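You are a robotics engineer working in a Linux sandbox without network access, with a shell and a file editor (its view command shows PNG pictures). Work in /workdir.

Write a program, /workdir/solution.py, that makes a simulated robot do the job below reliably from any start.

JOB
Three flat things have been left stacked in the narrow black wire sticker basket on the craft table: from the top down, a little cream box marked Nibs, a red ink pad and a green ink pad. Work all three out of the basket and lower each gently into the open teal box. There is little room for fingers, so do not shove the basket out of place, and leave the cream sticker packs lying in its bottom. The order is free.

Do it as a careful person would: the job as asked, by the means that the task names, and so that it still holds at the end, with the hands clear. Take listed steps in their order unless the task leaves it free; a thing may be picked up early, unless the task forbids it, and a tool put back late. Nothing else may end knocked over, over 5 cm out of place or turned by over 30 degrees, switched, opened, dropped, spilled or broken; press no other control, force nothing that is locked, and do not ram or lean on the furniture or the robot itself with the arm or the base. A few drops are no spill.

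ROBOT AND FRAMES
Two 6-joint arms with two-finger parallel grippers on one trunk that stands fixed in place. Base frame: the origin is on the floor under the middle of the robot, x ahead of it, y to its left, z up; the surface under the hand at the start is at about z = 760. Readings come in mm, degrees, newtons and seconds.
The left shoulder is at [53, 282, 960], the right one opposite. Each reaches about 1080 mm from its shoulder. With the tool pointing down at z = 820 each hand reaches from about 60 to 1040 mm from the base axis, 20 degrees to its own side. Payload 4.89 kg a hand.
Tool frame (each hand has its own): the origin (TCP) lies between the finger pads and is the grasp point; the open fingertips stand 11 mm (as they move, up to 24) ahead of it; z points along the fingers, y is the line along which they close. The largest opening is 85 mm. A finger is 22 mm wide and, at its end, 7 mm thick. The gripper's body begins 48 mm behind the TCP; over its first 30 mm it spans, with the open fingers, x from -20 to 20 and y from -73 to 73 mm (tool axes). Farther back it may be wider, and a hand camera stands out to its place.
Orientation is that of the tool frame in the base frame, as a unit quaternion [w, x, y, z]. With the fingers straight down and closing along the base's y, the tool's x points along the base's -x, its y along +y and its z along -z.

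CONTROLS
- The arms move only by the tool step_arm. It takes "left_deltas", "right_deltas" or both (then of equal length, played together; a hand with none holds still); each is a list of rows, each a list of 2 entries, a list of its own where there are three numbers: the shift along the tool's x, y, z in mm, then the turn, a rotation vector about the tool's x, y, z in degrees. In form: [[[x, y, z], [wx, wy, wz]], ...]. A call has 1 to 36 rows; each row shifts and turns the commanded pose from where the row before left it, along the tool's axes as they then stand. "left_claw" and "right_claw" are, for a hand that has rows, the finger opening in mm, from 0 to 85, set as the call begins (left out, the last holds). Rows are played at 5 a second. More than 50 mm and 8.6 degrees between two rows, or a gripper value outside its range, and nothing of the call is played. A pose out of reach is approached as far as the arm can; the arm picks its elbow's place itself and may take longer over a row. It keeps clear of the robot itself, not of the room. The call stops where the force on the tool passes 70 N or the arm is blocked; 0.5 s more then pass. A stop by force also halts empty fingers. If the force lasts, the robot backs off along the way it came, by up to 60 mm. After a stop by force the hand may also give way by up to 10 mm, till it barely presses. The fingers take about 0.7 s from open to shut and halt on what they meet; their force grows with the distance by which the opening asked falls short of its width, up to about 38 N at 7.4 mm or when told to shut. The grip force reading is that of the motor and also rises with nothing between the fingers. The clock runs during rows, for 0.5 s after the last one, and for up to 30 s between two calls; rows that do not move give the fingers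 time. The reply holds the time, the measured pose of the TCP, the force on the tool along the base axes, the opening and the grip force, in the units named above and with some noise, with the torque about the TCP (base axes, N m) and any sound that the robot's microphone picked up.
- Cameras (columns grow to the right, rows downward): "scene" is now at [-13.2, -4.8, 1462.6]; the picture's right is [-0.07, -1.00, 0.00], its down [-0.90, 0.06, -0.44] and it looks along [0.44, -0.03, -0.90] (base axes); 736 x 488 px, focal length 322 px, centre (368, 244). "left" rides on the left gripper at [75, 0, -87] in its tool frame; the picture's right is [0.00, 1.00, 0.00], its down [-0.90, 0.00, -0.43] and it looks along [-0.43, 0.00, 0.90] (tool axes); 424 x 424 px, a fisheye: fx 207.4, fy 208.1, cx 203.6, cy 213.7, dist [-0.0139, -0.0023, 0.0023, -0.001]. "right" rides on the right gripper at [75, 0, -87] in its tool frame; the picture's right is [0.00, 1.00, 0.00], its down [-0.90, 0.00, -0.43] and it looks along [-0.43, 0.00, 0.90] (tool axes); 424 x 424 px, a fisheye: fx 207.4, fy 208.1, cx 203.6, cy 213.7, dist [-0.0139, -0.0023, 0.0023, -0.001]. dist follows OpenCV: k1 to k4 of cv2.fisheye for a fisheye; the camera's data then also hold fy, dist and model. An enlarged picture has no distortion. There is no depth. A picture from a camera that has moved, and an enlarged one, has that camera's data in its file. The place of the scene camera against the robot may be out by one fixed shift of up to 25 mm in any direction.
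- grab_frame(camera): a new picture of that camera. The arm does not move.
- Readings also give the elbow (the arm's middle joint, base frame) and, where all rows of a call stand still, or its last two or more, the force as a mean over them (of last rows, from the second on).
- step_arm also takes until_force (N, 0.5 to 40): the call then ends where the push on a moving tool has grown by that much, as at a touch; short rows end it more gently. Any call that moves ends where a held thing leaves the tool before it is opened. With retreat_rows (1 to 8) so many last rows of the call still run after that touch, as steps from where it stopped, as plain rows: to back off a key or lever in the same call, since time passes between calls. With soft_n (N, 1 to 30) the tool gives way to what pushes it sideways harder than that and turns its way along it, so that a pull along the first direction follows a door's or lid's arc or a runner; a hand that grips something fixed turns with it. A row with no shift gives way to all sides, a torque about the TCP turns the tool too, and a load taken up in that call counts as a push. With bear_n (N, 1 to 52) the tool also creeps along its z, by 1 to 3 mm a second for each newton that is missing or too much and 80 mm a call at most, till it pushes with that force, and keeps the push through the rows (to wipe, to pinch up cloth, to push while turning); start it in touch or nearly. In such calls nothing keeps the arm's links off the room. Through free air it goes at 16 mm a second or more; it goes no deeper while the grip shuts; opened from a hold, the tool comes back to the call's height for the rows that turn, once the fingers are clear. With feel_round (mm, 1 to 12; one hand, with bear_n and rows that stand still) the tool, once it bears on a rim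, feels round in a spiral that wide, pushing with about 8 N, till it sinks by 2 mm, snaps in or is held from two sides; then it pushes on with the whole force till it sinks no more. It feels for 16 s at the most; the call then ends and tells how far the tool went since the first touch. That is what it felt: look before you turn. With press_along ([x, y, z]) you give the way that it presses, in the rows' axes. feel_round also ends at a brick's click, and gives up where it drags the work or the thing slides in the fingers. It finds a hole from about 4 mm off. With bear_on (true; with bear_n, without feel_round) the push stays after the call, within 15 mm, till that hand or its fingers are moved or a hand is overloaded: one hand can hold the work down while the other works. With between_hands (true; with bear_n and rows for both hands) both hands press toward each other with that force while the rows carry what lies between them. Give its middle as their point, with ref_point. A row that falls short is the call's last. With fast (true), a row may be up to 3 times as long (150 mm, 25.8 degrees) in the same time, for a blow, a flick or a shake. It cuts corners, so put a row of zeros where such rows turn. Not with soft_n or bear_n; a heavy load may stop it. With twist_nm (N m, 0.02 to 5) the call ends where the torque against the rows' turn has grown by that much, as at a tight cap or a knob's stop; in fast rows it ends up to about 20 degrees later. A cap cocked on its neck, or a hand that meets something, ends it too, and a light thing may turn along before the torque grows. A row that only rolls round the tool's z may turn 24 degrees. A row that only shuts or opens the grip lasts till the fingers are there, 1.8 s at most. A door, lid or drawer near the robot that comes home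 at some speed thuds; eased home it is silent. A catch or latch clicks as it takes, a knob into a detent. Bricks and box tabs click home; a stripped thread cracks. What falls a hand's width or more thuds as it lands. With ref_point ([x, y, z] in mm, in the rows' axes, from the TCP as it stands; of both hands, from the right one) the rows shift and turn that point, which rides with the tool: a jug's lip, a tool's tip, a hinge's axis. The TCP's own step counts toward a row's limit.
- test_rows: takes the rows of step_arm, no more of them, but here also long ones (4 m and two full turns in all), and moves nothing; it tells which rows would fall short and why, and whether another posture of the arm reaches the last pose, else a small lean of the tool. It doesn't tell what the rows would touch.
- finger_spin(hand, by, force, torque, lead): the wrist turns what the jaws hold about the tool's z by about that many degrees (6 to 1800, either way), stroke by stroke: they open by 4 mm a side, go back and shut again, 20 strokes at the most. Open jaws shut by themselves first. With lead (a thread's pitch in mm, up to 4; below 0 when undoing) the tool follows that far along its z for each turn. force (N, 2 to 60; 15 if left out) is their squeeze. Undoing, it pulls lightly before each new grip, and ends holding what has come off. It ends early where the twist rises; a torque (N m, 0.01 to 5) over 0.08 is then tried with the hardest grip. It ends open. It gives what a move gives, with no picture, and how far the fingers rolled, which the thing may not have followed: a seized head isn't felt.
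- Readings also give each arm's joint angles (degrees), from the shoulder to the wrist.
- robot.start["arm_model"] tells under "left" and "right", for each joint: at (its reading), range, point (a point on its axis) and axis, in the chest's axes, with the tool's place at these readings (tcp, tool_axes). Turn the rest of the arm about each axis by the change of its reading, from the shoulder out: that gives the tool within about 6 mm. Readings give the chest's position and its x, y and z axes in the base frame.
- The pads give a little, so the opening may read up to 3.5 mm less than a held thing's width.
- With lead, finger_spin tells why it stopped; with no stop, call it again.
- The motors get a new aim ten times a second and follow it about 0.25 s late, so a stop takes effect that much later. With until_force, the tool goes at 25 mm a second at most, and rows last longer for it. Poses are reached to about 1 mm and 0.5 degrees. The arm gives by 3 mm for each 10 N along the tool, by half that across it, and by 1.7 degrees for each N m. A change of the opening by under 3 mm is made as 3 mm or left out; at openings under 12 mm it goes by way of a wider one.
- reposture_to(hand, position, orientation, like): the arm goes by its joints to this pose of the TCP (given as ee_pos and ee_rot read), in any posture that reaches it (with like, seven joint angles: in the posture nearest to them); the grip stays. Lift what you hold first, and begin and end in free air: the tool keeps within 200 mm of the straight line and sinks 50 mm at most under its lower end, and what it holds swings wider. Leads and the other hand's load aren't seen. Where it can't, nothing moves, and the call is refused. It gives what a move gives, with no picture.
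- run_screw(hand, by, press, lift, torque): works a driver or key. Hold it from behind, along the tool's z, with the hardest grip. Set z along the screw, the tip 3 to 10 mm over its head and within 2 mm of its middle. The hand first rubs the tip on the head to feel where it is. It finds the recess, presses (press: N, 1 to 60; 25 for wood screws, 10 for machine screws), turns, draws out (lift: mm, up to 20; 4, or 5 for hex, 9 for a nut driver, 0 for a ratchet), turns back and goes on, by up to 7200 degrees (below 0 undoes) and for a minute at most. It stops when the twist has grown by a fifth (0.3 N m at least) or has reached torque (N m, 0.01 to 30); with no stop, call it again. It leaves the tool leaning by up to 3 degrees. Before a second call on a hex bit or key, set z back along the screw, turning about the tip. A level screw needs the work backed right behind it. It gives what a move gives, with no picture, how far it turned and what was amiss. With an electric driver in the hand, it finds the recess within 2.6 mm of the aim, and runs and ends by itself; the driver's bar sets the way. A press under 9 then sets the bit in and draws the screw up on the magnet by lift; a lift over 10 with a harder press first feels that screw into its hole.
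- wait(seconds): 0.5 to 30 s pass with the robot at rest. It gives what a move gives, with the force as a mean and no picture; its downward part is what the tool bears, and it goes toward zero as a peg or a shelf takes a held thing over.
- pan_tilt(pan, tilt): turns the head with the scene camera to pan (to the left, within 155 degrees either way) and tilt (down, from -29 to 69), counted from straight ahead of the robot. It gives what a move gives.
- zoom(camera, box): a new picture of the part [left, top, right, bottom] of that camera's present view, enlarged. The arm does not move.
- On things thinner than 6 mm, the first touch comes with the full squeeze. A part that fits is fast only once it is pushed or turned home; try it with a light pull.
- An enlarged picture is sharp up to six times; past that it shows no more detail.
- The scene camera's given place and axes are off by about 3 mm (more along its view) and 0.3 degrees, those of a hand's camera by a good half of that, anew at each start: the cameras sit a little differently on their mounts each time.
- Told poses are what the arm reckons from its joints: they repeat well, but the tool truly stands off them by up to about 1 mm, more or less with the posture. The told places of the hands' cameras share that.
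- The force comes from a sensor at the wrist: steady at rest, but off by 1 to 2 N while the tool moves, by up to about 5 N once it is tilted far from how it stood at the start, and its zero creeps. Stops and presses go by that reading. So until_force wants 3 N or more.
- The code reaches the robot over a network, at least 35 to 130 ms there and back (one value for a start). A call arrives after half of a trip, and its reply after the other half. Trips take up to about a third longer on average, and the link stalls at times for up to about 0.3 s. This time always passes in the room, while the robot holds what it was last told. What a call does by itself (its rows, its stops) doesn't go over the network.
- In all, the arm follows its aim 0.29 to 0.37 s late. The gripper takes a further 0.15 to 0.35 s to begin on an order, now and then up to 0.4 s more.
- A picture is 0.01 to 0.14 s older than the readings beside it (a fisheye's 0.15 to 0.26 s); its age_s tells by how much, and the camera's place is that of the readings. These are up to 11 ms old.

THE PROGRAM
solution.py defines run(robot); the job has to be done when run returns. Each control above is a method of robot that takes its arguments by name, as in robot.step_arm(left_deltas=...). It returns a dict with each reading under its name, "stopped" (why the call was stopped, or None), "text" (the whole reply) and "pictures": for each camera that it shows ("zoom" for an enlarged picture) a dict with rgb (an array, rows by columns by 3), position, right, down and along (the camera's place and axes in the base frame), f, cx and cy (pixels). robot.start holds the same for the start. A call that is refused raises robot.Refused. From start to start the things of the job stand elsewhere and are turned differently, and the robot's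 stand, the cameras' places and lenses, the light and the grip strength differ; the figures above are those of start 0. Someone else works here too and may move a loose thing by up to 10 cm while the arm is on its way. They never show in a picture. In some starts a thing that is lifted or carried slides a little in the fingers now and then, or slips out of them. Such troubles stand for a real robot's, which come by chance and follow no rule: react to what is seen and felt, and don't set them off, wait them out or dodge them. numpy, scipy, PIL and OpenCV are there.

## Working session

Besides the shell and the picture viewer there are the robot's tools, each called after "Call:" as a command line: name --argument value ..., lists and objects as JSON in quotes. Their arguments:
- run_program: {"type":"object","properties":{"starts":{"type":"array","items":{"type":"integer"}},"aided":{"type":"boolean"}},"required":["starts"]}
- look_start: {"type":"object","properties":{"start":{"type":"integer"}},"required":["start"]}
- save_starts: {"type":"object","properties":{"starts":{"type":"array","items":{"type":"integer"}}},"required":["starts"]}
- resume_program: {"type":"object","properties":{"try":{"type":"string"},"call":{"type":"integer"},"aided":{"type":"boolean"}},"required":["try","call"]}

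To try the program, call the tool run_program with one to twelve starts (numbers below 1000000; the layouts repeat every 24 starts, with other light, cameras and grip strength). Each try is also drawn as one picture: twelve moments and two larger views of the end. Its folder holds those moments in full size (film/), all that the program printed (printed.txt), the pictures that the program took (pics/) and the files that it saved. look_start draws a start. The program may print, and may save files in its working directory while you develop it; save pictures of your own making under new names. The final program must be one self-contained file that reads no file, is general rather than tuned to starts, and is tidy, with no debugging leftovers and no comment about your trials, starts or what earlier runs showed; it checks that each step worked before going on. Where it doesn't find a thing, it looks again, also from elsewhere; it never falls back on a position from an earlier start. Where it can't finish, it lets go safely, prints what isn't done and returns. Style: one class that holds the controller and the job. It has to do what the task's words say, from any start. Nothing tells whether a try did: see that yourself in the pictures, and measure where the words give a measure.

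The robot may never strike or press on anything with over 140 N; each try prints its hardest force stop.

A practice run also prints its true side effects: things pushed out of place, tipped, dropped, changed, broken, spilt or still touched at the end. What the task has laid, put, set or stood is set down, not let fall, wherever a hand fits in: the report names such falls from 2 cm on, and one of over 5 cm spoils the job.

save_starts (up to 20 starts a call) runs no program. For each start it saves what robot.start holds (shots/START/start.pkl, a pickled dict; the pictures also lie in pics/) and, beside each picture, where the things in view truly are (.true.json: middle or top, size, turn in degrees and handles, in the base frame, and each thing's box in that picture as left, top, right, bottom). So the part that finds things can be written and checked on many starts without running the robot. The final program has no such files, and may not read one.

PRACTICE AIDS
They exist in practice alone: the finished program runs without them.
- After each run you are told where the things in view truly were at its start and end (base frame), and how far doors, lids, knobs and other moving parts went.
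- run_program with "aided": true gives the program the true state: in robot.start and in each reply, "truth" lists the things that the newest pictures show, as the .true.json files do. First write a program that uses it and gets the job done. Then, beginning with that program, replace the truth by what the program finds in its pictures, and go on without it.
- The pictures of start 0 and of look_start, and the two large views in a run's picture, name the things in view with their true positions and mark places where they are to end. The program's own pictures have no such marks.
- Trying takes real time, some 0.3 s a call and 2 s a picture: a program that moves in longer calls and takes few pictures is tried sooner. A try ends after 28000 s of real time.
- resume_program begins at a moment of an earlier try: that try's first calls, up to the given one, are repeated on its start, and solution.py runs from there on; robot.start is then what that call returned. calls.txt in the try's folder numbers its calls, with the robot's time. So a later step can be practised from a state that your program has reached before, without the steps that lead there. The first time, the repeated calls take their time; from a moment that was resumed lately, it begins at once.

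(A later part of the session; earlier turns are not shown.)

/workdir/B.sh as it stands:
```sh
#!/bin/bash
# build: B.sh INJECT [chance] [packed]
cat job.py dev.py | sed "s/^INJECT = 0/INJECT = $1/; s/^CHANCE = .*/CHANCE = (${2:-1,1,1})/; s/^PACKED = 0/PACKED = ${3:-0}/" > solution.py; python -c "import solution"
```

Call:
run_program --starts '[24,25,26,27,28,29,30,31,32,33,34,35]'

```text
start 24: the program ran to its end; ended at 145 s after 95 calls; force stops 0; side effects: none; picture: runs/034_start24/film.png
truly, at the start (base frame, mm): tin of nibs middle [370.0, 180.0, 830.0], turned 90.0 degrees; open gift box middle [449.0, -156.0, 800.0], turned 177.0 degrees; red ink pad middle [370.0, 180.0, 814.0], turned -180.0 degrees; green ink pad middle [370.0, 180.0, 799.0], turned -180.0 degrees; corner rounder lever middle [404.0, -354.0, 1082.0], turned to -0.0 degrees (shut 0.0, open 82.0); corner rounder ram middle [422.0, -400.0, 987.0], slid to -0.0 (shut 0.0, open 70.0); sage notebook middle [620.0, 179.0, 864.0], turned 128.0 degrees; sage notebook middle [610.0, 171.0, 864.0], turned 128.0 degrees; sage notebook middle [600.0, 164.0, 864.0], turned 128.0 degrees; box of push pins middle [510.0, 210.0, 787.0], turned 95.0 degrees; corner rounder die middle [422.0, -400.0, 872.0], slid to -0.0 (shut 0.0, open 34.0); thick notebook middle [655.0, 15.0, 877.0], turned 100.0 degrees; wire easel middle [611.0, 172.0, 825.0], turned 128.0 degrees; corner rounder middle [419.0, -400.0, 869.0], turned 90.0 degrees; wire basket middle [375.0, 175.0, 795.0], turned 90.0 degrees; sticker pack middle [375.0, 175.0, 785.0], turned 90.0 degrees
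truly, at the end (base frame, mm): tin of nibs middle [449.0, -155.0, 772.0], turned 15.0 degrees; open gift box middle [449.0, -156.0, 800.0], turned 177.0 degrees; red ink pad middle [448.0, -158.0, 787.0], turned 105.0 degrees; green ink pad middle [450.0, -156.0, 802.0], turned 105.0 degrees; thick notebook middle [655.0, 15.0, 877.0], turned 100.0 degrees; corner rounder lever middle [404.0, -354.0, 1082.0], turned to -0.0 degrees (shut 0.0, open 82.0); corner rounder ram middle [422.0, -400.0, 987.0], slid to -0.0 (shut 0.0, open 70.0); sage notebook middle [600.0, 164.0, 864.0], turned 128.0 degrees; sage notebook middle [610.0, 171.0, 864.0], turned 128.0 degrees; eyelet setter lever middle [394.0, -584.0, 1068.0], turned to -0.0 degrees (shut 0.0, open 82.0); corner rounder die middle [422.0, -400.0, 872.0], slid to -0.0 (shut 0.0, open 34.0); sage notebook middle [620.0, 179.0, 864.0], turned 128.0 degrees; wire basket middle [375.0, 176.0, 795.0], turned 90.0 degrees; sticker pack middle [375.0, 177.0, 785.0], turned 90.0 degrees; sticker pack middle [375.0, 177.0, 771.0], turned 88.0 degrees; corner rounder middle [419.0, -400.0, 869.0], turned 90.0 degrees
truly, parts that move: corner rounder lever turns from 0 (shut) to 82 (open) degrees: -0 at the start, -0 to -0 on the way, -0 at the end; corner rounder ram slides from 0 (shut) to 70 (open) mm: -0 at the start, -0 to -0 on the way, -0 at the end; corner rounder die slides from 0 (shut) to 34 (open) mm: -0 at the start, -0 to -0 on the way, -0 at the end; eyelet setter lever turns from 0 (shut) to 82 (open) degrees: -0 at the start, -0 to -0 on the way, -0 at the end; eyelet setter ram slides from 0 (shut) to 70 (open) mm: -0 at the start, -0 to -0 on the way, -0 at the end; eyelet setter die slides from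 0 (shut) to 34 (open) mm: -0 at the start, -0 to -0 on the way, -0 at the end
All three things lie in the teal box.

start 25: the program ran to its end; ended at 134 s after 95 calls; force stops 0; side effects: none; picture: runs/034_start25/film.png
truly, at the start (base frame, mm): tin of nibs middle [370.0, 130.0, 830.0], turned 90.0 degrees; open gift box middle [422.0, -86.0, 800.0], turned -94.0 degrees; red ink pad middle [370.0, 130.0, 814.0], turned -180.0 degrees; green ink pad middle [370.0, 130.0, 799.0], turned -180.0 degrees; corner rounder lever middle [404.0, -404.0, 1082.0], turned to -0.0 degrees (shut 0.0, open 82.0); sage notebook middle [620.0, 129.0, 864.0], turned 128.0 degrees; sage notebook middle [610.0, 121.0, 864.0], turned 128.0 degrees; sage notebook middle [600.0, 114.0, 864.0], turned 128.0 degrees; thick notebook middle [655.0, -35.0, 877.0], turned 100.0 degrees; box of push pins middle [510.0, 160.0, 787.0], turned 95.0 degrees; corner rounder ram middle [422.0, -450.0, 987.0], slid to -0.0 (shut 0.0, open 70.0); wire easel middle [611.0, 122.0, 825.0], turned 128.0 degrees; wire basket middle [375.0, 125.0, 795.0], turned 90.0 degrees; sticker pack middle [375.0, 125.0, 785.0], turned 90.0 degrees; sticker pack middle [375.0, 125.0, 771.0], turned 88.0 degrees; corner rounder die middle [422.0, -450.0, 872.0], slid to -0.0 (shut 0.0, open 34.0)
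truly, at the end (base frame, mm): tin of nibs middle [421.0, -88.0, 772.0], turned 15.0 degrees; open gift box middle [422.0, -86.0, 800.0], turned -94.0 degrees; red ink pad middle [419.0, -87.0, 787.0], turned 105.0 degrees; green ink pad middle [419.0, -86.0, 802.0], turned 105.0 degrees; sage notebook middle [600.0, 114.0, 864.0], turned 128.0 degrees; wire basket middle [375.0, 125.0, 795.0], turned 90.0 degrees; sticker pack middle [375.0, 125.0, 785.0], turned 90.0 degrees; thick notebook middle [655.0, -35.0, 877.0], turned 100.0 degrees; sage notebook middle [610.0, 121.0, 864.0], turned 128.0 degrees; sticker pack middle [375.0, 125.0, 771.0], turned 88.0 degrees; sage notebook middle [620.0, 129.0, 864.0], turned 128.0 degrees; box of push pins middle [510.0, 160.0, 787.0], turned 95.0 degrees; corner rounder lever middle [404.0, -404.0, 1082.0], turned to -0.0 degrees (shut 0.0, open 82.0); wire easel middle [611.0, 122.0, 825.0], turned 128.0 degrees; corner rounder ram middle [422.0, -450.0, 987.0], slid to -0.0 (shut 0.0, open 70.0); eyelet setter lever middle [394.0, -634.0, 1068.0], turned to -0.0 degrees (shut 0.0, open 82.0)
truly, parts that move: corner rounder lever turns from 0 (shut) to 82 (open) degrees: -0 at the start, -0 to -0 on the way, -0 at the end; corner rounder ram slides from 0 (shut) to 70 (open) mm: -0 at the start, -0 to -0 on the way, -0 at the end; corner rounder die slides from 0 (shut) to 34 (open) mm: -0 at the start, -0 to -0 on the way, -0 at the end; eyelet setter lever turns from 0 (shut) to 82 (open) degrees: -0 at the start, -0 to -0 on the way, -0 at the end; eyelet setter ram slides from 0 (shut) to 70 (open) mm: -0 at the start, -0 to -0 on the way, -0 at the end
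All three things lie in the teal box.

start 26: the program ran to its end; ended at 137 s after 93 calls; force stops 0; side effects: none; picture: runs/034_start26/film.png
truly, at the start (base frame, mm): tin of nibs middle [370.0, 180.0, 830.0], turned 90.0 degrees; open gift box middle [459.0, -132.0, 800.0], turned 170.0 degrees; red ink pad middle [370.0, 180.0, 814.0], turned -180.0 degrees; green ink pad middle [370.0, 180.0, 799.0], turned -180.0 degrees; corner rounder lever middle [404.0, -354.0, 1082.0], turned to -0.0 degrees (shut 0.0, open 82.0); corner rounder ram middle [422.0, -400.0, 987.0], slid to -0.0 (shut 0.0, open 70.0); sage notebook middle [620.0, 179.0, 864.0], turned 128.0 degrees; sage notebook middle [610.0, 171.0, 864.0], turned 128.0 degrees; sage notebook middle [600.0, 164.0, 864.0], turned 128.0 degrees; thick notebook middle [655.0, 15.0, 877.0], turned 100.0 degrees; corner rounder die middle [422.0, -400.0, 872.0], slid to -0.0 (shut 0.0, open 34.0); box of push pins middle [510.0, 210.0, 787.0], turned 95.0 degrees; wire easel middle [611.0, 172.0, 825.0], turned 128.0 degrees; corner rounder middle [419.0, -400.0, 869.0], turned 90.0 degrees; floral planner middle [808.0, 386.0, 650.0], turned 174.0 degrees; floral planner middle [806.0, 367.0, 650.0], turned 174.0 degrees
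truly, at the end (base frame, mm): tin of nibs middle [457.0, -136.0, 772.0], turned 15.0 degrees; open gift box middle [459.0, -132.0, 800.0], turned 170.0 degrees; red ink pad middle [460.0, -134.0, 787.0], turned 105.0 degrees; green ink pad middle [459.0, -135.0, 802.0], turned 105.0 degrees; thick notebook middle [655.0, 15.0, 877.0], turned 100.0 degrees; corner rounder lever middle [404.0, -354.0, 1082.0], turned to -0.0 degrees (shut 0.0, open 82.0); sage notebook middle [600.0, 164.0, 864.0], turned 128.0 degrees; sage notebook middle [610.0, 171.0, 864.0], turned 128.0 degrees; sage notebook middle [620.0, 179.0, 864.0], turned 128.0 degrees; corner rounder ram middle [422.0, -400.0, 987.0], slid to -0.0 (shut 0.0, open 70.0); eyelet setter lever middle [394.0, -584.0, 1068.0], turned to -0.0 degrees (shut 0.0, open 82.0); wire basket middle [375.0, 175.0, 795.0], turned 90.0 degrees; sticker pack middle [376.0, 176.0, 785.0], turned 90.0 degrees; sticker pack middle [375.0, 176.0, 771.0], turned 88.0 degrees; box of push pins middle [510.0, 210.0, 787.0], turned 95.0 degrees; corner rounder die middle [422.0, -400.0, 872.0], slid to -0.0 (shut 0.0, open 34.0)
truly, parts that move: corner rounder lever turns from 0 (shut) to 82 (open) degrees: -0 at the start, -0 to -0 on the way, -0 at the end; corner rounder ram slides from 0 (shut) to 70 (open) mm: -0 at the start, -0 to -0 on the way, -0 at the end; corner rounder die slides from 0 (shut) to 34 (open) mm: -0 at the start, -0 to -0 on the way, -0 at the end; eyelet setter lever turns from 0 (shut) to 82 (open) degrees: -0 at the start, -0 to -0 on the way, -0 at the end; eyelet setter ram slides from 0 (shut) to 70 (open) mm: -0 at the start, -0 to -0 on the way, -0 at the end
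All three things lie in the teal box.

start 27: the program ran to its end; ended at 138 s after 94 calls; force stops 0; side effects: none; picture: runs/034_start27/film.png
truly, at the start (base frame, mm): tin of nibs middle [320.0, 130.0, 830.0], turned 90.0 degrees; open gift box middle [412.0, -163.0, 800.0], turned 90.0 degrees; red ink pad middle [320.0, 130.0, 814.0], turned -180.0 degrees; green ink pad middle [320.0, 130.0, 799.0], turned -180.0 degrees; thick notebook middle [605.0, -35.0, 877.0], turned 100.0 degrees; sage notebook middle [570.0, 129.0, 864.0], turned 128.0 degrees; sage notebook middle [560.0, 121.0, 864.0], turned 128.0 degrees; memo pad middle [700.0, -390.0, 764.0], turned 86.0 degrees; sage notebook middle [550.0, 114.0, 864.0], turned 128.0 degrees; corner rounder lever middle [354.0, -404.0, 1082.0], turned to -0.0 degrees (shut 0.0, open 82.0); corner rounder ram middle [372.0, -450.0, 987.0], slid to -0.0 (shut 0.0, open 70.0); wire easel middle [561.0, 122.0, 825.0], turned 128.0 degrees; box of push pins middle [460.0, 160.0, 787.0], turned 95.0 degrees; memo pad middle [710.0, -500.0, 764.0], turned 89.0 degrees; corner rounder die middle [372.0, -450.0, 872.0], slid to -0.0 (shut 0.0, open 34.0); wooden gift tag middle [570.0, -530.0, 762.0], turned 90.0 degrees
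truly, at the end (base frame, mm): tin of nibs middle [409.0, -163.0, 772.0], turned 15.0 degrees; open gift box middle [412.0, -163.0, 800.0], turned 90.0 degrees; red ink pad middle [411.0, -162.0, 787.0], turned 105.0 degrees; green ink pad middle [410.0, -162.0, 802.0], turned 105.0 degrees; thick notebook middle [605.0, -35.0, 877.0], turned 100.0 degrees; sage notebook middle [550.0, 114.0, 864.0], turned 128.0 degrees; sage notebook middle [560.0, 121.0, 864.0], turned 128.0 degrees; sage notebook middle [570.0, 129.0, 864.0], turned 128.0 degrees; corner rounder lever middle [354.0, -404.0, 1082.0], turned to -0.0 degrees (shut 0.0, open 82.0); wire basket middle [325.0, 127.0, 795.0], turned 90.0 degrees; sticker pack middle [325.0, 128.0, 785.0], turned 90.0 degrees; sticker pack middle [325.0, 128.0, 771.0], turned 88.0 degrees; box of push pins middle [460.0, 160.0, 787.0], turned 95.0 degrees; wire easel middle [561.0, 122.0, 825.0], turned 128.0 degrees; corner rounder ram middle [372.0, -450.0, 987.0], slid to -0.0 (shut 0.0, open 70.0); corner rounder die middle [372.0, -450.0, 872.0], slid to -0.0 (shut 0.0, open 34.0)
truly, parts that move: corner rounder lever turns from 0 (shut) to 82 (open) degrees: -0 at the start, -0 to -0 on the way, -0 at the end; corner rounder ram slides from 0 (shut) to 70 (open) mm: -0 at the start, -0 to -0 on the way, -0 at the end; corner rounder die slides from 0 (shut) to 34 (open) mm: -0 at the start, -0 to -0 on the way, -0 at the end; eyelet setter lever turns from 0 (shut) to 82 (open) degrees: -0 at the start, -0 to -0 on the way, -0 at the end
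All three things lie in the teal box.

start 28: the program ran to its end; ended at 133 s after 93 calls; force stops 0; side effects: none; picture: runs/034_start28/film.png
truly, at the start (base frame, mm): tin of nibs middle [370.0, 80.0, 830.0], turned 90.0 degrees; open gift box middle [393.0, -173.0, 800.0], turned -68.0 degrees; red ink pad middle [370.0, 80.0, 814.0], turned -180.0 degrees; green ink pad middle [370.0, 80.0, 799.0], turned -180.0 degrees; corner rounder lever middle [404.0, -454.0, 1082.0], turned to -0.0 degrees (shut 0.0, open 82.0); sage notebook middle [620.0, 79.0, 864.0], turned 128.0 degrees; sage notebook middle [610.0, 71.0, 864.0], turned 128.0 degrees; sage notebook middle [600.0, 64.0, 864.0], turned 128.0 degrees; corner rounder ram middle [422.0, -500.0, 987.0], slid to -0.0 (shut 0.0, open 70.0); thick notebook middle [655.0, -85.0, 877.0], turned 100.0 degrees; box of push pins middle [510.0, 110.0, 787.0], turned 95.0 degrees; wire easel middle [611.0, 72.0, 825.0], turned 128.0 degrees; corner rounder die middle [422.0, -500.0, 872.0], slid to -0.0 (shut 0.0, open 34.0); wire basket middle [375.0, 75.0, 795.0], turned 90.0 degrees; sticker pack middle [375.0, 75.0, 785.0], turned 90.0 degrees; sticker pack middle [375.0, 75.0, 771.0], turned 88.0 degrees
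truly, at the end (base frame, mm): tin of nibs middle [390.0, -175.0, 772.0], turned 0.0 degrees; open gift box middle [393.0, -173.0, 800.0], turned -68.0 degrees; red ink pad middle [392.0, -175.0, 787.0], turned 90.0 degrees; green ink pad middle [393.0, -175.0, 802.0], turned 90.0 degrees; wire basket middle [375.0, 75.0, 795.0], turned 90.0 degrees; sticker pack middle [376.0, 76.0, 785.0], turned 90.0 degrees; thick notebook middle [655.0, -85.0, 877.0], turned 100.0 degrees; corner rounder lever middle [404.0, -454.0, 1082.0], turned to -0.0 degrees (shut 0.0, open 82.0); sticker pack middle [375.0, 76.0, 771.0], turned 88.0 degrees; sage notebook middle [600.0, 64.0, 864.0], turned 128.0 degrees; sage notebook middle [610.0, 71.0, 864.0], turned 128.0 degrees; sage notebook middle [620.0, 79.0, 864.0], turned 128.0 degrees; box of push pins middle [510.0, 110.0, 787.0], turned 95.0 degrees; corner rounder ram middle [422.0, -500.0, 987.0], slid to -0.0 (shut 0.0, open 70.0); wire easel middle [611.0, 72.0, 825.0], turned 128.0 degrees; eyelet setter lever middle [394.0, -684.0, 1068.0], turned to -0.0 degrees (shut 0.0, open 82.0)
truly, parts that move: corner rounder lever turns from 0 (shut) to 82 (open) degrees: -0 at the start, -0 to -0 on the way, -0 at the end; corner rounder ram slides from 0 (shut) to 70 (open) mm: -0 at the start, -0 to -0 on the way, -0 at the end; corner rounder die slides from 0 (shut) to 34 (open) mm: -0 at the start, -0 to -0 on the way, -0 at the end; eyelet setter lever turns from 0 (shut) to 82 (open) degrees: -0 at the start, -0 to -0 on the way, -0 at the end
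All three things lie in the teal box.

start 29: the program ran to its end; ended at 133 s after 93 calls; force stops 0; side effects: none; picture: runs/034_start29/film.png
truly, at the start (base frame, mm): tin of nibs middle [320.0, 130.0, 830.0], turned 90.0 degrees; open gift box middle [350.0, -90.0, 800.0], turned 30.0 degrees; red ink pad middle [320.0, 130.0, 814.0], turned -180.0 degrees; green ink pad middle [320.0, 130.0, 799.0], turned -180.0 degrees; sage notebook middle [570.0, 129.0, 864.0], turned 128.0 degrees; sage notebook middle [560.0, 121.0, 864.0], turned 128.0 degrees; sage notebook middle [550.0, 114.0, 864.0], turned 128.0 degrees; thick notebook middle [605.0, -35.0, 877.0], turned 100.0 degrees; corner rounder lever middle [354.0, -404.0, 1082.0], turned to -0.0 degrees (shut 0.0, open 82.0); box of push pins middle [460.0, 160.0, 787.0], turned 95.0 degrees; wire easel middle [561.0, 122.0, 825.0], turned 128.0 degrees; corner rounder ram middle [372.0, -450.0, 987.0], slid to -0.0 (shut 0.0, open 70.0); wire basket middle [325.0, 125.0, 795.0], turned 90.0 degrees; sticker pack middle [325.0, 125.0, 785.0], turned 90.0 degrees; sticker pack middle [325.0, 125.0, 771.0], turned 88.0 degrees; corner rounder die middle [372.0, -450.0, 872.0], slid to -0.0 (shut 0.0, open 34.0)
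truly, at the end (base frame, mm): tin of nibs middle [350.0, -95.0, 772.0], turned 0.0 degrees; open gift box middle [350.0, -90.0, 800.0], turned 30.0 degrees; red ink pad middle [350.0, -91.0, 787.0], turned 105.0 degrees; green ink pad middle [349.0, -92.0, 802.0], turned 105.0 degrees; wire basket middle [325.0, 125.0, 795.0], turned 90.0 degrees; sticker pack middle [325.0, 125.0, 785.0], turned 90.0 degrees; sticker pack middle [325.0, 126.0, 771.0], turned 88.0 degrees; sage notebook middle [550.0, 114.0, 864.0], turned 128.0 degrees; thick notebook middle [605.0, -35.0, 877.0], turned 100.0 degrees; sage notebook middle [560.0, 121.0, 864.0], turned 128.0 degrees; sage notebook middle [570.0, 129.0, 864.0], turned 128.0 degrees; box of push pins middle [460.0, 160.0, 787.0], turned 95.0 degrees; corner rounder lever middle [354.0, -404.0, 1082.0], turned to -0.0 degrees (shut 0.0, open 82.0); wire easel middle [561.0, 122.0, 825.0], turned 128.0 degrees; corner rounder ram middle [372.0, -450.0, 987.0], slid to -0.0 (shut 0.0, open 70.0); eyelet setter lever middle [344.0, -634.0, 1068.0], turned to -0.0 degrees (shut 0.0, open 82.0)
truly, parts that move: corner rounder lever turns from 0 (shut) to 82 (open) degrees: -0 at the start, -0 to -0 on the way, -0 at the end; corner rounder ram slides from 0 (shut) to 70 (open) mm: -0 at the start, -0 to -0 on the way, -0 at the end; corner rounder die slides from 0 (shut) to 34 (open) mm: -0 at the start, -0 to -0 on the way, -0 at the end; eyelet setter lever turns from 0 (shut) to 82 (open) degrees: -0 at the start, -0 to -0 on the way, -0 at the end
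All three things lie in the teal box.

start 30: the program ran to its end; ended at 135 s after 95 calls; force stops 0; side effects: none; picture: runs/034_start30/film.png
truly, at the start (base frame, mm): tin of nibs middle [320.0, 130.0, 830.0], turned 90.0 degrees; open gift box middle [452.0, -147.0, 800.0], turned 16.0 degrees; red ink pad middle [320.0, 130.0, 814.0], turned -180.0 degrees; green ink pad middle [320.0, 130.0, 799.0], turned -180.0 degrees; corner rounder lever middle [354.0, -404.0, 1082.0], turned to -0.0 degrees (shut 0.0, open 82.0); sage notebook middle [570.0, 129.0, 864.0], turned 128.0 degrees; corner rounder ram middle [372.0, -450.0, 987.0], slid to -0.0 (shut 0.0, open 70.0); sage notebook middle [560.0, 121.0, 864.0], turned 128.0 degrees; sage notebook middle [550.0, 114.0, 864.0], turned 128.0 degrees; thick notebook middle [605.0, -35.0, 877.0], turned 100.0 degrees; box of push pins middle [460.0, 160.0, 787.0], turned 95.0 degrees; wire easel middle [561.0, 122.0, 825.0], turned 128.0 degrees; corner rounder die middle [372.0, -450.0, 872.0], slid to -0.0 (shut 0.0, open 34.0); corner rounder middle [369.0, -450.0, 869.0], turned 90.0 degrees; eyelet setter lever middle [344.0, -634.0, 1068.0], turned to -0.0 degrees (shut 0.0, open 82.0); wire basket middle [325.0, 125.0, 795.0], turned 90.0 degrees
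truly, at the end (base frame, mm): open gift box middle [452.0, -147.0, 800.0], turned 16.0 degrees; red ink pad middle [453.0, -146.0, 787.0], turned 135.0 degrees; green ink pad middle [452.0, -145.0, 802.0], turned 135.0 degrees; thick notebook middle [605.0, -35.0, 877.0], turned 100.0 degrees; sage notebook middle [550.0, 114.0, 864.0], turned 128.0 degrees; sage notebook middle [560.0, 121.0, 864.0], turned 128.0 degrees; sage notebook middle [570.0, 129.0, 864.0], turned 128.0 degrees; wire easel middle [561.0, 122.0, 825.0], turned 128.0 degrees; box of push pins middle [460.0, 160.0, 787.0], turned 95.0 degrees; wire basket middle [325.0, 129.0, 795.0], turned 90.0 degrees; sticker pack middle [326.0, 131.0, 785.0], turned 90.0 degrees; sticker pack middle [325.0, 132.0, 771.0], turned 87.0 degrees; corner rounder lever middle [354.0, -404.0, 1082.0], turned to -0.0 degrees (shut 0.0, open 82.0); corner rounder ram middle [372.0, -450.0, 987.0], slid to -0.0 (shut 0.0, open 70.0); eyelet setter lever middle [344.0, -634.0, 1068.0], turned to -0.0 degrees (shut 0.0, open 82.0); corner rounder die middle [372.0, -450.0, 872.0], slid to -0.0 (shut 0.0, open 34.0)
truly, parts that move: corner rounder lever turns from 0 (shut) to 82 (open) degrees: -0 at the start, -0 to -0 on the way, -0 at the end; corner rounder ram slides from 0 (shut) to 70 (open) mm: -0 at the start, -0 to -0 on the way, -0 at the end; corner rounder die slides from 0 (shut) to 34 (open) mm: -0 at the start, -0 to -0 on the way, -0 at the end; eyelet setter lever turns from 0 (shut) to 82 (open) degrees: -0 at the start, -0 to -0 on the way, -0 at the end
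All three things lie in the teal box.

start 31: the program ran to its end; ended at 133 s after 93 calls; force stops 0; side effects: none; picture: runs/034_start31/film.png
truly, at the start (base frame, mm): tin of nibs middle [320.0, 130.0, 830.0], turned 90.0 degrees; open gift box middle [422.0, -175.0, 800.0], turned -145.0 degrees; red ink pad middle [320.0, 130.0, 814.0], turned -180.0 degrees; green ink pad middle [320.0, 130.0, 799.0], turned -180.0 degrees; corner rounder lever middle [354.0, -404.0, 1082.0], turned to -0.0 degrees (shut 0.0, open 82.0); corner rounder ram middle [372.0, -450.0, 987.0], slid to -0.0 (shut 0.0, open 70.0); sage notebook middle [570.0, 129.0, 864.0], turned 128.0 degrees; sage notebook middle [560.0, 121.0, 864.0], turned 128.0 degrees; sage notebook middle [550.0, 114.0, 864.0], turned 128.0 degrees; thick notebook middle [605.0, -35.0, 877.0], turned 100.0 degrees; corner rounder die middle [372.0, -450.0, 872.0], slid to -0.0 (shut 0.0, open 34.0); box of push pins middle [460.0, 160.0, 787.0], turned 95.0 degrees; wire easel middle [561.0, 122.0, 825.0], turned 128.0 degrees; corner rounder middle [369.0, -450.0, 869.0], turned 90.0 degrees; memo pad middle [700.0, -390.0, 764.0], turned 86.0 degrees; eyelet setter lever middle [344.0, -634.0, 1068.0], turned to -0.0 degrees (shut 0.0, open 82.0)
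truly, at the end (base frame, mm): tin of nibs middle [418.0, -178.0, 772.0], turned 15.0 degrees; open gift box middle [422.0, -175.0, 800.0], turned -145.0 degrees; red ink pad middle [422.0, -177.0, 787.0], turned 105.0 degrees; green ink pad middle [421.0, -176.0, 802.0], turned 105.0 degrees; thick notebook middle [605.0, -35.0, 877.0], turned 100.0 degrees; sage notebook middle [550.0, 114.0, 864.0], turned 128.0 degrees; sage notebook middle [560.0, 121.0, 864.0], turned 128.0 degrees; corner rounder lever middle [354.0, -404.0, 1082.0], turned to -0.0 degrees (shut 0.0, open 82.0); sage notebook middle [570.0, 129.0, 864.0], turned 128.0 degrees; wire basket middle [325.0, 125.0, 795.0], turned 90.0 degrees; sticker pack middle [325.0, 124.0, 785.0], turned 90.0 degrees; corner rounder ram middle [372.0, -450.0, 987.0], slid to -0.0 (shut 0.0, open 70.0); sticker pack middle [325.0, 125.0, 771.0], turned 88.0 degrees; box of push pins middle [460.0, 160.0, 787.0], turned 95.0 degrees; wire easel middle [561.0, 122.0, 825.0], turned 128.0 degrees; corner rounder die middle [372.0, -450.0, 872.0], slid to -0.0 (shut 0.0, open 34.0)
truly, parts that move: corner rounder lever turns from 0 (shut) to 82 (open) degrees: -0 at the start, -0 to -0 on the way, -0 at the end; corner rounder ram slides from 0 (shut) to 70 (open) mm: -0 at the start, -0 to -0 on the way, -0 at the end; corner rounder die slides from 0 (shut) to 34 (open) mm: -0 at the start, -0 to -0 on the way, -0 at the end; eyelet setter lever turns from 0 (shut) to 82 (open) degrees: -0 at the start, -0 to -0 on the way, -0 at the end
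All three things lie in the teal box.

start 32: the program ran to its end; ended at 134 s after 92 calls; force stops 0; side effects: none; picture: runs/034_start32/film.png
truly, at the start (base frame, mm): tin of nibs middle [320.0, 130.0, 830.0], turned 90.0 degrees; open gift box middle [437.0, -229.0, 800.0], turned -119.0 degrees; red ink pad middle [320.0, 130.0, 814.0], turned -180.0 degrees; green ink pad middle [320.0, 130.0, 799.0], turned -180.0 degrees; sage notebook middle [570.0, 129.0, 864.0], turned 128.0 degrees; sage notebook middle [560.0, 121.0, 864.0], turned 128.0 degrees; sage notebook middle [550.0, 114.0, 864.0], turned 128.0 degrees; corner rounder lever middle [354.0, -404.0, 1082.0], turned to -0.0 degrees (shut 0.0, open 82.0); corner rounder ram middle [372.0, -450.0, 987.0], slid to -0.0 (shut 0.0, open 70.0); box of push pins middle [460.0, 160.0, 787.0], turned 95.0 degrees; wire easel middle [560.0, 122.0, 825.0], turned 128.0 degrees; memo pad middle [700.0, -390.0, 764.0], turned 86.0 degrees; thick notebook middle [605.0, -35.0, 877.0], turned 100.0 degrees; wire basket middle [325.0, 125.0, 795.0], turned 90.0 degrees; sticker pack middle [325.0, 125.0, 785.0], turned 90.0 degrees; corner rounder die middle [373.0, -450.0, 872.0], slid to -0.0 (shut 0.0, open 34.0)
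truly, at the end (base frame, mm): tin of nibs middle [434.0, -232.0, 772.0], turned 16.0 degrees; open gift box middle [437.0, -229.0, 800.0], turned -119.0 degrees; red ink pad middle [435.0, -233.0, 787.0], turned 105.0 degrees; green ink pad middle [436.0, -232.0, 802.0], turned 105.0 degrees; thick notebook middle [605.0, -35.0, 877.0], turned 100.0 degrees; corner rounder lever middle [354.0, -404.0, 1082.0], turned to -0.0 degrees (shut 0.0, open 82.0); corner rounder ram middle [372.0, -450.0, 987.0], slid to -0.0 (shut 0.0, open 70.0); corner rounder die middle [373.0, -450.0, 872.0], slid to -0.0 (shut 0.0, open 34.0); sage notebook middle [550.0, 114.0, 864.0], turned 128.0 degrees; sage notebook middle [560.0, 121.0, 864.0], turned 128.0 degrees; corner rounder middle [369.0, -450.0, 869.0], turned 90.0 degrees; sage notebook middle [570.0, 129.0, 864.0], turned 128.0 degrees; wire basket middle [325.0, 125.0, 795.0], turned 90.0 degrees; sticker pack middle [325.0, 126.0, 785.0], turned 90.0 degrees; wire easel middle [560.0, 122.0, 825.0], turned 128.0 degrees; sticker pack middle [325.0, 126.0, 771.0], turned 88.0 degrees
truly, parts that move: corner rounder lever turns from 0 (shut) to 82 (open) degrees: -0 at the start, -0 to -0 on the way, -0 at the end; corner rounder ram slides from 0 (shut) to 70 (open) mm: -0 at the start, -0 to -0 on the way, -0 at the end; corner rounder die slides from 0 (shut) to 34 (open) mm: -0 at the start, -0 to -0 on the way, -0 at the end; eyelet setter lever turns from 0 (shut) to 82 (open) degrees: -0 at the start, -0 to -0 on the way, -0 at the end; eyelet setter ram slides from 0 (shut) to 70 (open) mm: -0 at the start, -0 to -0 on the way, -0 at the end; eyelet setter die slides from 0 (shut) to 34 (open) mm: -0 at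 the start, -0 to -0 on the way, -0 at the end
All three things lie in the teal box.

start 33: the program ran to its end; ended at 140 s after 93 calls; force stops 0; side effects: none; picture: runs/034_start33/film.png
truly, at the start (base frame, mm): tin of nibs middle [320.0, 130.0, 830.0], turned 90.0 degrees; open gift box middle [403.0, -189.0, 800.0], turned -138.0 degrees; red ink pad middle [320.0, 130.0, 814.0], turned -180.0 degrees; green ink pad middle [320.0, 130.0, 799.0], turned -180.0 degrees; sage notebook middle [570.0, 129.0, 864.0], turned 128.0 degrees; sage notebook middle [560.0, 121.0, 864.0], turned 128.0 degrees; sage notebook middle [550.0, 114.0, 864.0], turned 128.0 degrees; thick notebook middle [605.0, -35.0, 877.0], turned 100.0 degrees; corner rounder lever middle [354.0, -404.0, 1082.0], turned to -0.0 degrees (shut 0.0, open 82.0); box of push pins middle [460.0, 160.0, 787.0], turned 95.0 degrees; wire easel middle [561.0, 122.0, 825.0], turned 128.0 degrees; corner rounder ram middle [372.0, -450.0, 987.0], slid to -0.0 (shut 0.0, open 70.0); wire basket middle [325.0, 125.0, 795.0], turned 90.0 degrees; sticker pack middle [325.0, 125.0, 785.0], turned 90.0 degrees; sticker pack middle [325.0, 125.0, 771.0], turned 88.0 degrees; corner rounder die middle [372.0, -450.0, 872.0], slid to -0.0 (shut 0.0, open 34.0)
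truly, at the end (base frame, mm): tin of nibs middle [400.0, -192.0, 772.0], turned 15.0 degrees; open gift box middle [403.0, -189.0, 800.0], turned -138.0 degrees; red ink pad middle [402.0, -191.0, 787.0], turned 105.0 degrees; green ink pad middle [401.0, -191.0, 802.0], turned 105.0 degrees; thick notebook middle [605.0, -35.0, 877.0], turned 100.0 degrees; corner rounder lever middle [354.0, -404.0, 1082.0], turned to -0.0 degrees (shut 0.0, open 82.0); sage notebook middle [550.0, 114.0, 864.0], turned 128.0 degrees; sage notebook middle [560.0, 121.0, 864.0], turned 128.0 degrees; corner rounder ram middle [372.0, -450.0, 987.0], slid to -0.0 (shut 0.0, open 70.0); sage notebook middle [570.0, 129.0, 864.0], turned 128.0 degrees; wire basket middle [325.0, 127.0, 795.0], turned 90.0 degrees; sticker pack middle [325.0, 127.0, 785.0], turned 90.0 degrees; sticker pack middle [325.0, 127.0, 771.0], turned 88.0 degrees; corner rounder die middle [372.0, -450.0, 872.0], slid to -0.0 (shut 0.0, open 34.0); box of push pins middle [460.0, 160.0, 787.0], turned 95.0 degrees; wire easel middle [561.0, 122.0, 825.0], turned 128.0 degrees
truly, parts that move: corner rounder lever turns from 0 (shut) to 82 (open) degrees: -0 at the start, -0 to -0 on the way, -0 at the end; corner rounder ram slides from 0 (shut) to 70 (open) mm: -0 at the start, -0 to -0 on the way, -0 at the end; corner rounder die slides from 0 (shut) to 34 (open) mm: -0 at the start, -0 to -0 on the way, -0 at the end; eyelet setter lever turns from 0 (shut) to 82 (open) degrees: -0 at the start, -0 to -0 on the way, -0 at the end
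All three things lie in the teal box.

start 34: the program ran to its end; ended at 133 s after 93 calls; force stops 0; side effects: none; picture: runs/034_start34/film.png
truly, at the start (base frame, mm): tin of nibs middle [320.0, 130.0, 830.0], turned 90.0 degrees; open gift box middle [402.0, -86.0, 800.0], turned 21.0 degrees; red ink pad middle [320.0, 130.0, 814.0], turned -180.0 degrees; green ink pad middle [320.0, 130.0, 799.0], turned -180.0 degrees; sage notebook middle [570.0, 129.0, 864.0], turned 128.0 degrees; sage notebook middle [560.0, 121.0, 864.0], turned 128.0 degrees; sage notebook middle [550.0, 114.0, 864.0], turned 128.0 degrees; corner rounder lever middle [354.0, -404.0, 1082.0], turned to -0.0 degrees (shut 0.0, open 82.0); box of push pins middle [460.0, 160.0, 787.0], turned 95.0 degrees; thick notebook middle [605.0, -35.0, 877.0], turned 100.0 degrees; wire easel middle [561.0, 122.0, 825.0], turned 128.0 degrees; corner rounder ram middle [372.0, -450.0, 987.0], slid to -0.0 (shut 0.0, open 70.0); wire basket middle [325.0, 125.0, 795.0], turned 90.0 degrees; sticker pack middle [325.0, 125.0, 785.0], turned 90.0 degrees; sticker pack middle [325.0, 125.0, 771.0], turned 88.0 degrees; corner rounder die middle [372.0, -450.0, 872.0], slid to -0.0 (shut 0.0, open 34.0)
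truly, at the end (base frame, mm): tin of nibs middle [399.0, -90.0, 772.0], turned 15.0 degrees; open gift box middle [403.0, -86.0, 800.0], turned 21.0 degrees; red ink pad middle [402.0, -87.0, 787.0], turned 105.0 degrees; green ink pad middle [401.0, -87.0, 802.0], turned 104.0 degrees; thick notebook middle [605.0, -35.0, 877.0], turned 100.0 degrees; sage notebook middle [550.0, 114.0, 864.0], turned 128.0 degrees; sage notebook middle [560.0, 121.0, 864.0], turned 128.0 degrees; sage notebook middle [570.0, 129.0, 864.0], turned 128.0 degrees; wire basket middle [325.0, 127.0, 795.0], turned 90.0 degrees; sticker pack middle [326.0, 128.0, 785.0], turned 90.0 degrees; sticker pack middle [325.0, 128.0, 771.0], turned 88.0 degrees; box of push pins middle [460.0, 160.0, 787.0], turned 95.0 degrees; wire easel middle [561.0, 122.0, 825.0], turned 128.0 degrees; corner rounder lever middle [354.0, -404.0, 1082.0], turned to -0.0 degrees (shut 0.0, open 82.0); corner rounder ram middle [372.0, -450.0, 987.0], slid to -0.0 (shut 0.0, open 70.0); eyelet setter lever middle [344.0, -634.0, 1068.0], turned to -0.0 degrees (shut 0.0, open 82.0)
truly, parts that move: corner rounder lever turns from 0 (shut) to 82 (open) degrees: -0 at the start, -0 to -0 on the way, -0 at the end; corner rounder ram slides from 0 (shut) to 70 (open) mm: -0 at the start, -0 to -0 on the way, -0 at the end; corner rounder die slides from 0 (shut) to 34 (open) mm: -0 at the start, -0 to -0 on the way, -0 at the end; eyelet setter lever turns from 0 (shut) to 82 (open) degrees: -0 at the start, -0 to -0 on the way, -0 at the end
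All three things lie in the teal box.

start 35: the program ran to its end; ended at 131 s after 92 calls; force stops 0; side effects: none; picture: runs/034_start35/film.png
truly, at the start (base frame, mm): tin of nibs middle [370.0, 130.0, 830.0], turned 90.0 degrees; open gift box middle [410.0, -109.0, 800.0], turned -98.0 degrees; red ink pad middle [370.0, 130.0, 814.0], turned -180.0 degrees; green ink pad middle [370.0, 130.0, 799.0], turned -180.0 degrees; thick notebook middle [655.0, -35.0, 877.0], turned 100.0 degrees; sage notebook middle [620.0, 129.0, 864.0], turned 128.0 degrees; sage notebook middle [610.0, 121.0, 864.0], turned 128.0 degrees; sage notebook middle [600.0, 114.0, 864.0], turned 128.0 degrees; corner rounder lever middle [404.0, -404.0, 1082.0], turned to -0.0 degrees (shut 0.0, open 82.0); box of push pins middle [510.0, 160.0, 787.0], turned 95.0 degrees; wire easel middle [611.0, 122.0, 825.0], turned 128.0 degrees; corner rounder ram middle [422.0, -450.0, 987.0], slid to -0.0 (shut 0.0, open 70.0); wire basket middle [375.0, 125.0, 795.0], turned 90.0 degrees; sticker pack middle [375.0, 125.0, 785.0], turned 90.0 degrees; memo pad middle [750.0, -390.0, 764.0], turned 86.0 degrees; corner rounder die middle [422.0, -450.0, 872.0], slid to -0.0 (shut 0.0, open 34.0)
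truly, at the end (base frame, mm): tin of nibs middle [410.0, -111.0, 772.0], turned 15.0 degrees; open gift box middle [410.0, -109.0, 800.0], turned -98.0 degrees; red ink pad middle [410.0, -110.0, 787.0], turned 105.0 degrees; green ink pad middle [410.0, -110.0, 802.0], turned 105.0 degrees; thick notebook middle [655.0, -35.0, 877.0], turned 100.0 degrees; wire basket middle [375.0, 128.0, 795.0], turned 90.0 degrees; sticker pack middle [375.0, 129.0, 785.0], turned 90.0 degrees; sage notebook middle [600.0, 114.0, 864.0], turned 128.0 degrees; sticker pack middle [375.0, 129.0, 771.0], turned 87.0 degrees; sage notebook middle [610.0, 121.0, 864.0], turned 128.0 degrees; corner rounder lever middle [404.0, -404.0, 1082.0], turned to -0.0 degrees (shut 0.0, open 82.0); sage notebook middle [620.0, 129.0, 864.0], turned 128.0 degrees; box of push pins middle [510.0, 160.0, 787.0], turned 95.0 degrees; wire easel middle [611.0, 122.0, 825.0], turned 128.0 degrees; corner rounder ram middle [422.0, -450.0, 987.0], slid to -0.0 (shut 0.0, open 70.0); eyelet setter lever middle [394.0, -634.0, 1068.0], turned to -0.0 degrees (shut 0.0, open 82.0)
truly, parts that move: corner rounder lever turns from 0 (shut) to 82 (open) degrees: -0 at the start, -0 to -0 on the way, -0 at the end; corner rounder ram slides from 0 (shut) to 70 (open) mm: -0 at the start, -0 to -0 on the way, -0 at the end; corner rounder die slides from 0 (shut) to 34 (open) mm: -0 at the start, -0 to -0 on the way, -0 at the end; eyelet setter lever turns from 0 (shut) to 82 (open) degrees: -0 at the start, -0 to -0 on the way, -0 at the end; eyelet setter ram slides from 0 (shut) to 70 (open) mm: -0 at the start, -0 to -0 on the way, -0 at the end
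All three things lie in the teal box.
```

View /workdir/runs/034_start30/film.png

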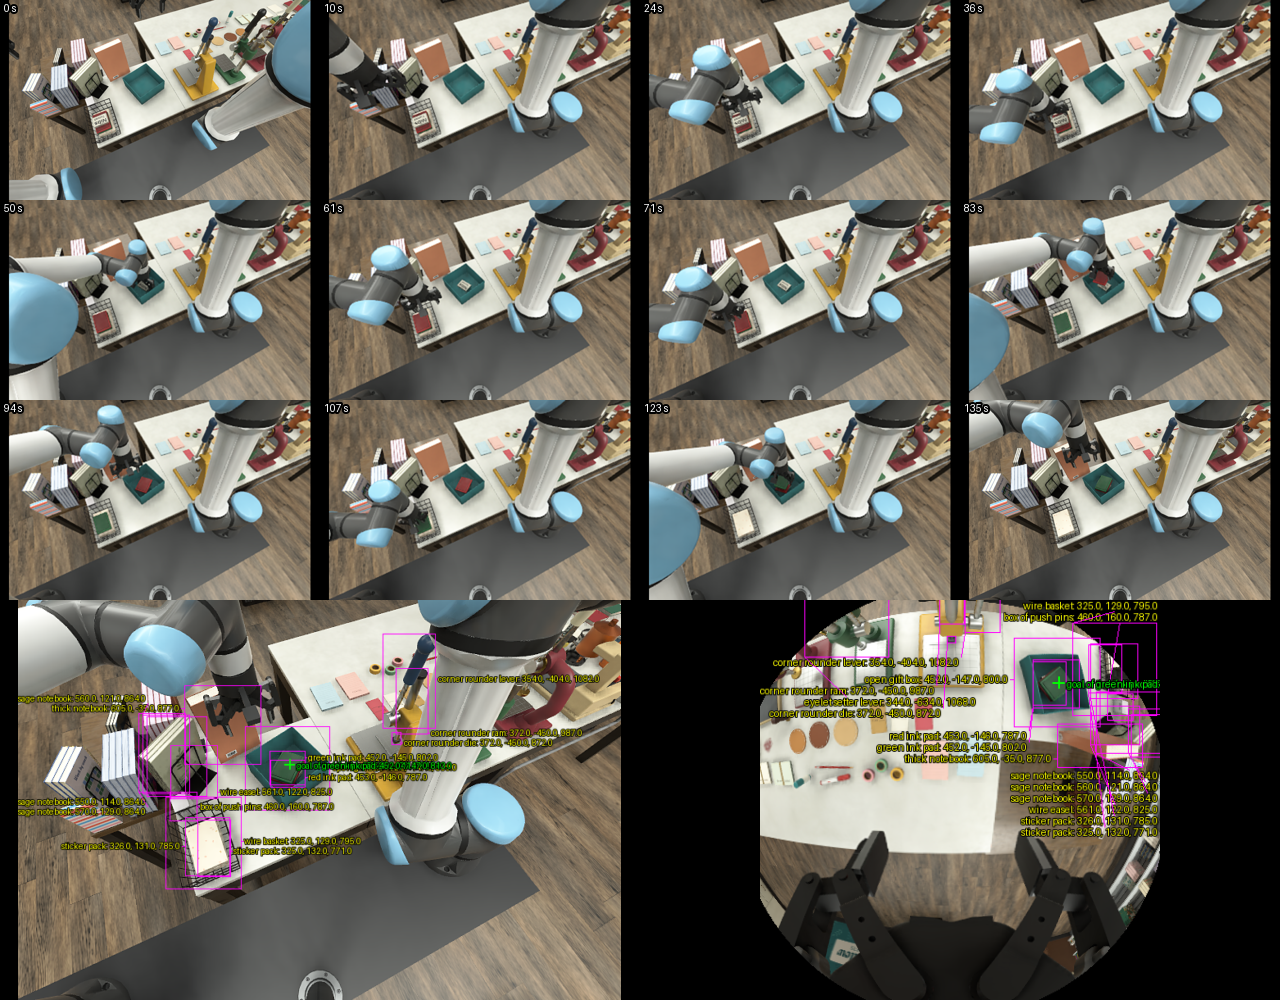

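```bash
cd /workdir; ls runs/034_start30 runs/034_start30/film; head -c 1500 runs/034_start30/calls.txt; cat runs/034_start*/printed.txt
```

```text
runs/034_start30:
calls.txt
film
film.png
pics
printed.txt
solution.py

runs/034_start30/film:
00_0s.png
01_10s.png
02_24s.png
03_36s.png
04_50s.png
05_61s.png
06_71s.png
07_83s.png
08_94s.png
09_107s.png
10_123s.png
11_135s.png
1 2.7 s step_arm
2 3.6 s step_arm
3 3.7 s grab_frame
4 7.1 s step_arm
5 7.2 s grab_frame
6 9.9 s step_arm
7 9.9 s grab_frame
8 13.4 s step_arm
9 13.4 s grab_frame
10 18.9 s step_arm
11 19.0 s grab_frame
12 22.9 s step_arm
13 23.0 s grab_frame
14 24.3 s step_arm
15 24.3 s grab_frame
16 25.9 s step_arm
17 25.9 s grab_frame
18 28.4 s step_arm
19 29.6 s step_arm
20 31.5 s step_arm
21 32.5 s step_arm
22 33.4 s step_arm
23 35.7 s step_arm
24 35.8 s grab_frame
25 38.3 s step_arm
26 40.0 s step_arm
27 43.2 s step_arm
28 43.3 s grab_frame
29 44.4 s step_arm
30 44.4 s grab_frame
31 45.8 s step_arm
32 48.2 s step_arm
33 49.9 s step_arm
34 51.4 s step_arm
35 53.7 s step_arm
36 53.8 s grab_frame
37 55.0 s step_arm
38 55.1 s grab_frame
39 56.6 s step_arm
40 56.6 s grab_frame
41 59.1 s step_arm
42 59.2 s grab_frame
43 60.5 s step_arm
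44 60.6 s grab_frame
45 62.1 s step_arm
46 62.2 s grab_frame
47 64.5 s step_arm
48 65.6 s step_arm
49 68.9 s step_arm
50 70.0 s step_arm
51 71.0 s step_arm
52 73.1 s step_arm
53 73.1 s grab_frame
54 76.7 s step_arm
55 79.1 s step_arm
56 82.6 s step_arm
57 82.6 s grab_frame
58 83.8 s step_arm
59 86.0 s step_arm
60 87.7 s step_arm
61 89.3 s step_arm
62 91.2 s step_arm
63 91.2 s grab_frame
64 92.4 s step_arm
65 92.4 s grab_frame
66 94.0 s step_arm
67 94.0 s grab_frame
68 96.4 s step_arm
69 96.4 s grab_frame
70 97.8 s step_arm
71 97.8 s grab_frame
72 99.3 s step_arm
73 99.4 s grab_frame
74 101.7 s step_arm
75 102.8 s step_arm
76 107.2 s step_arm
77 108.3 s step_armAll three things lie in the teal box.
All three things lie in the teal box.
All three things lie in the teal box.
All three things lie in the teal box.
All three things lie in the teal box.
All three things lie in the teal box.
All three things lie in the teal box.
All three things lie in the teal box.
All three things lie in the teal box.
All three things lie in the teal box.
All three things lie in the teal box.
All three things lie in the teal box.
```

```bash
cd /workdir; ./B.sh 0 0,0,0 0
```

```text
(no output)
```

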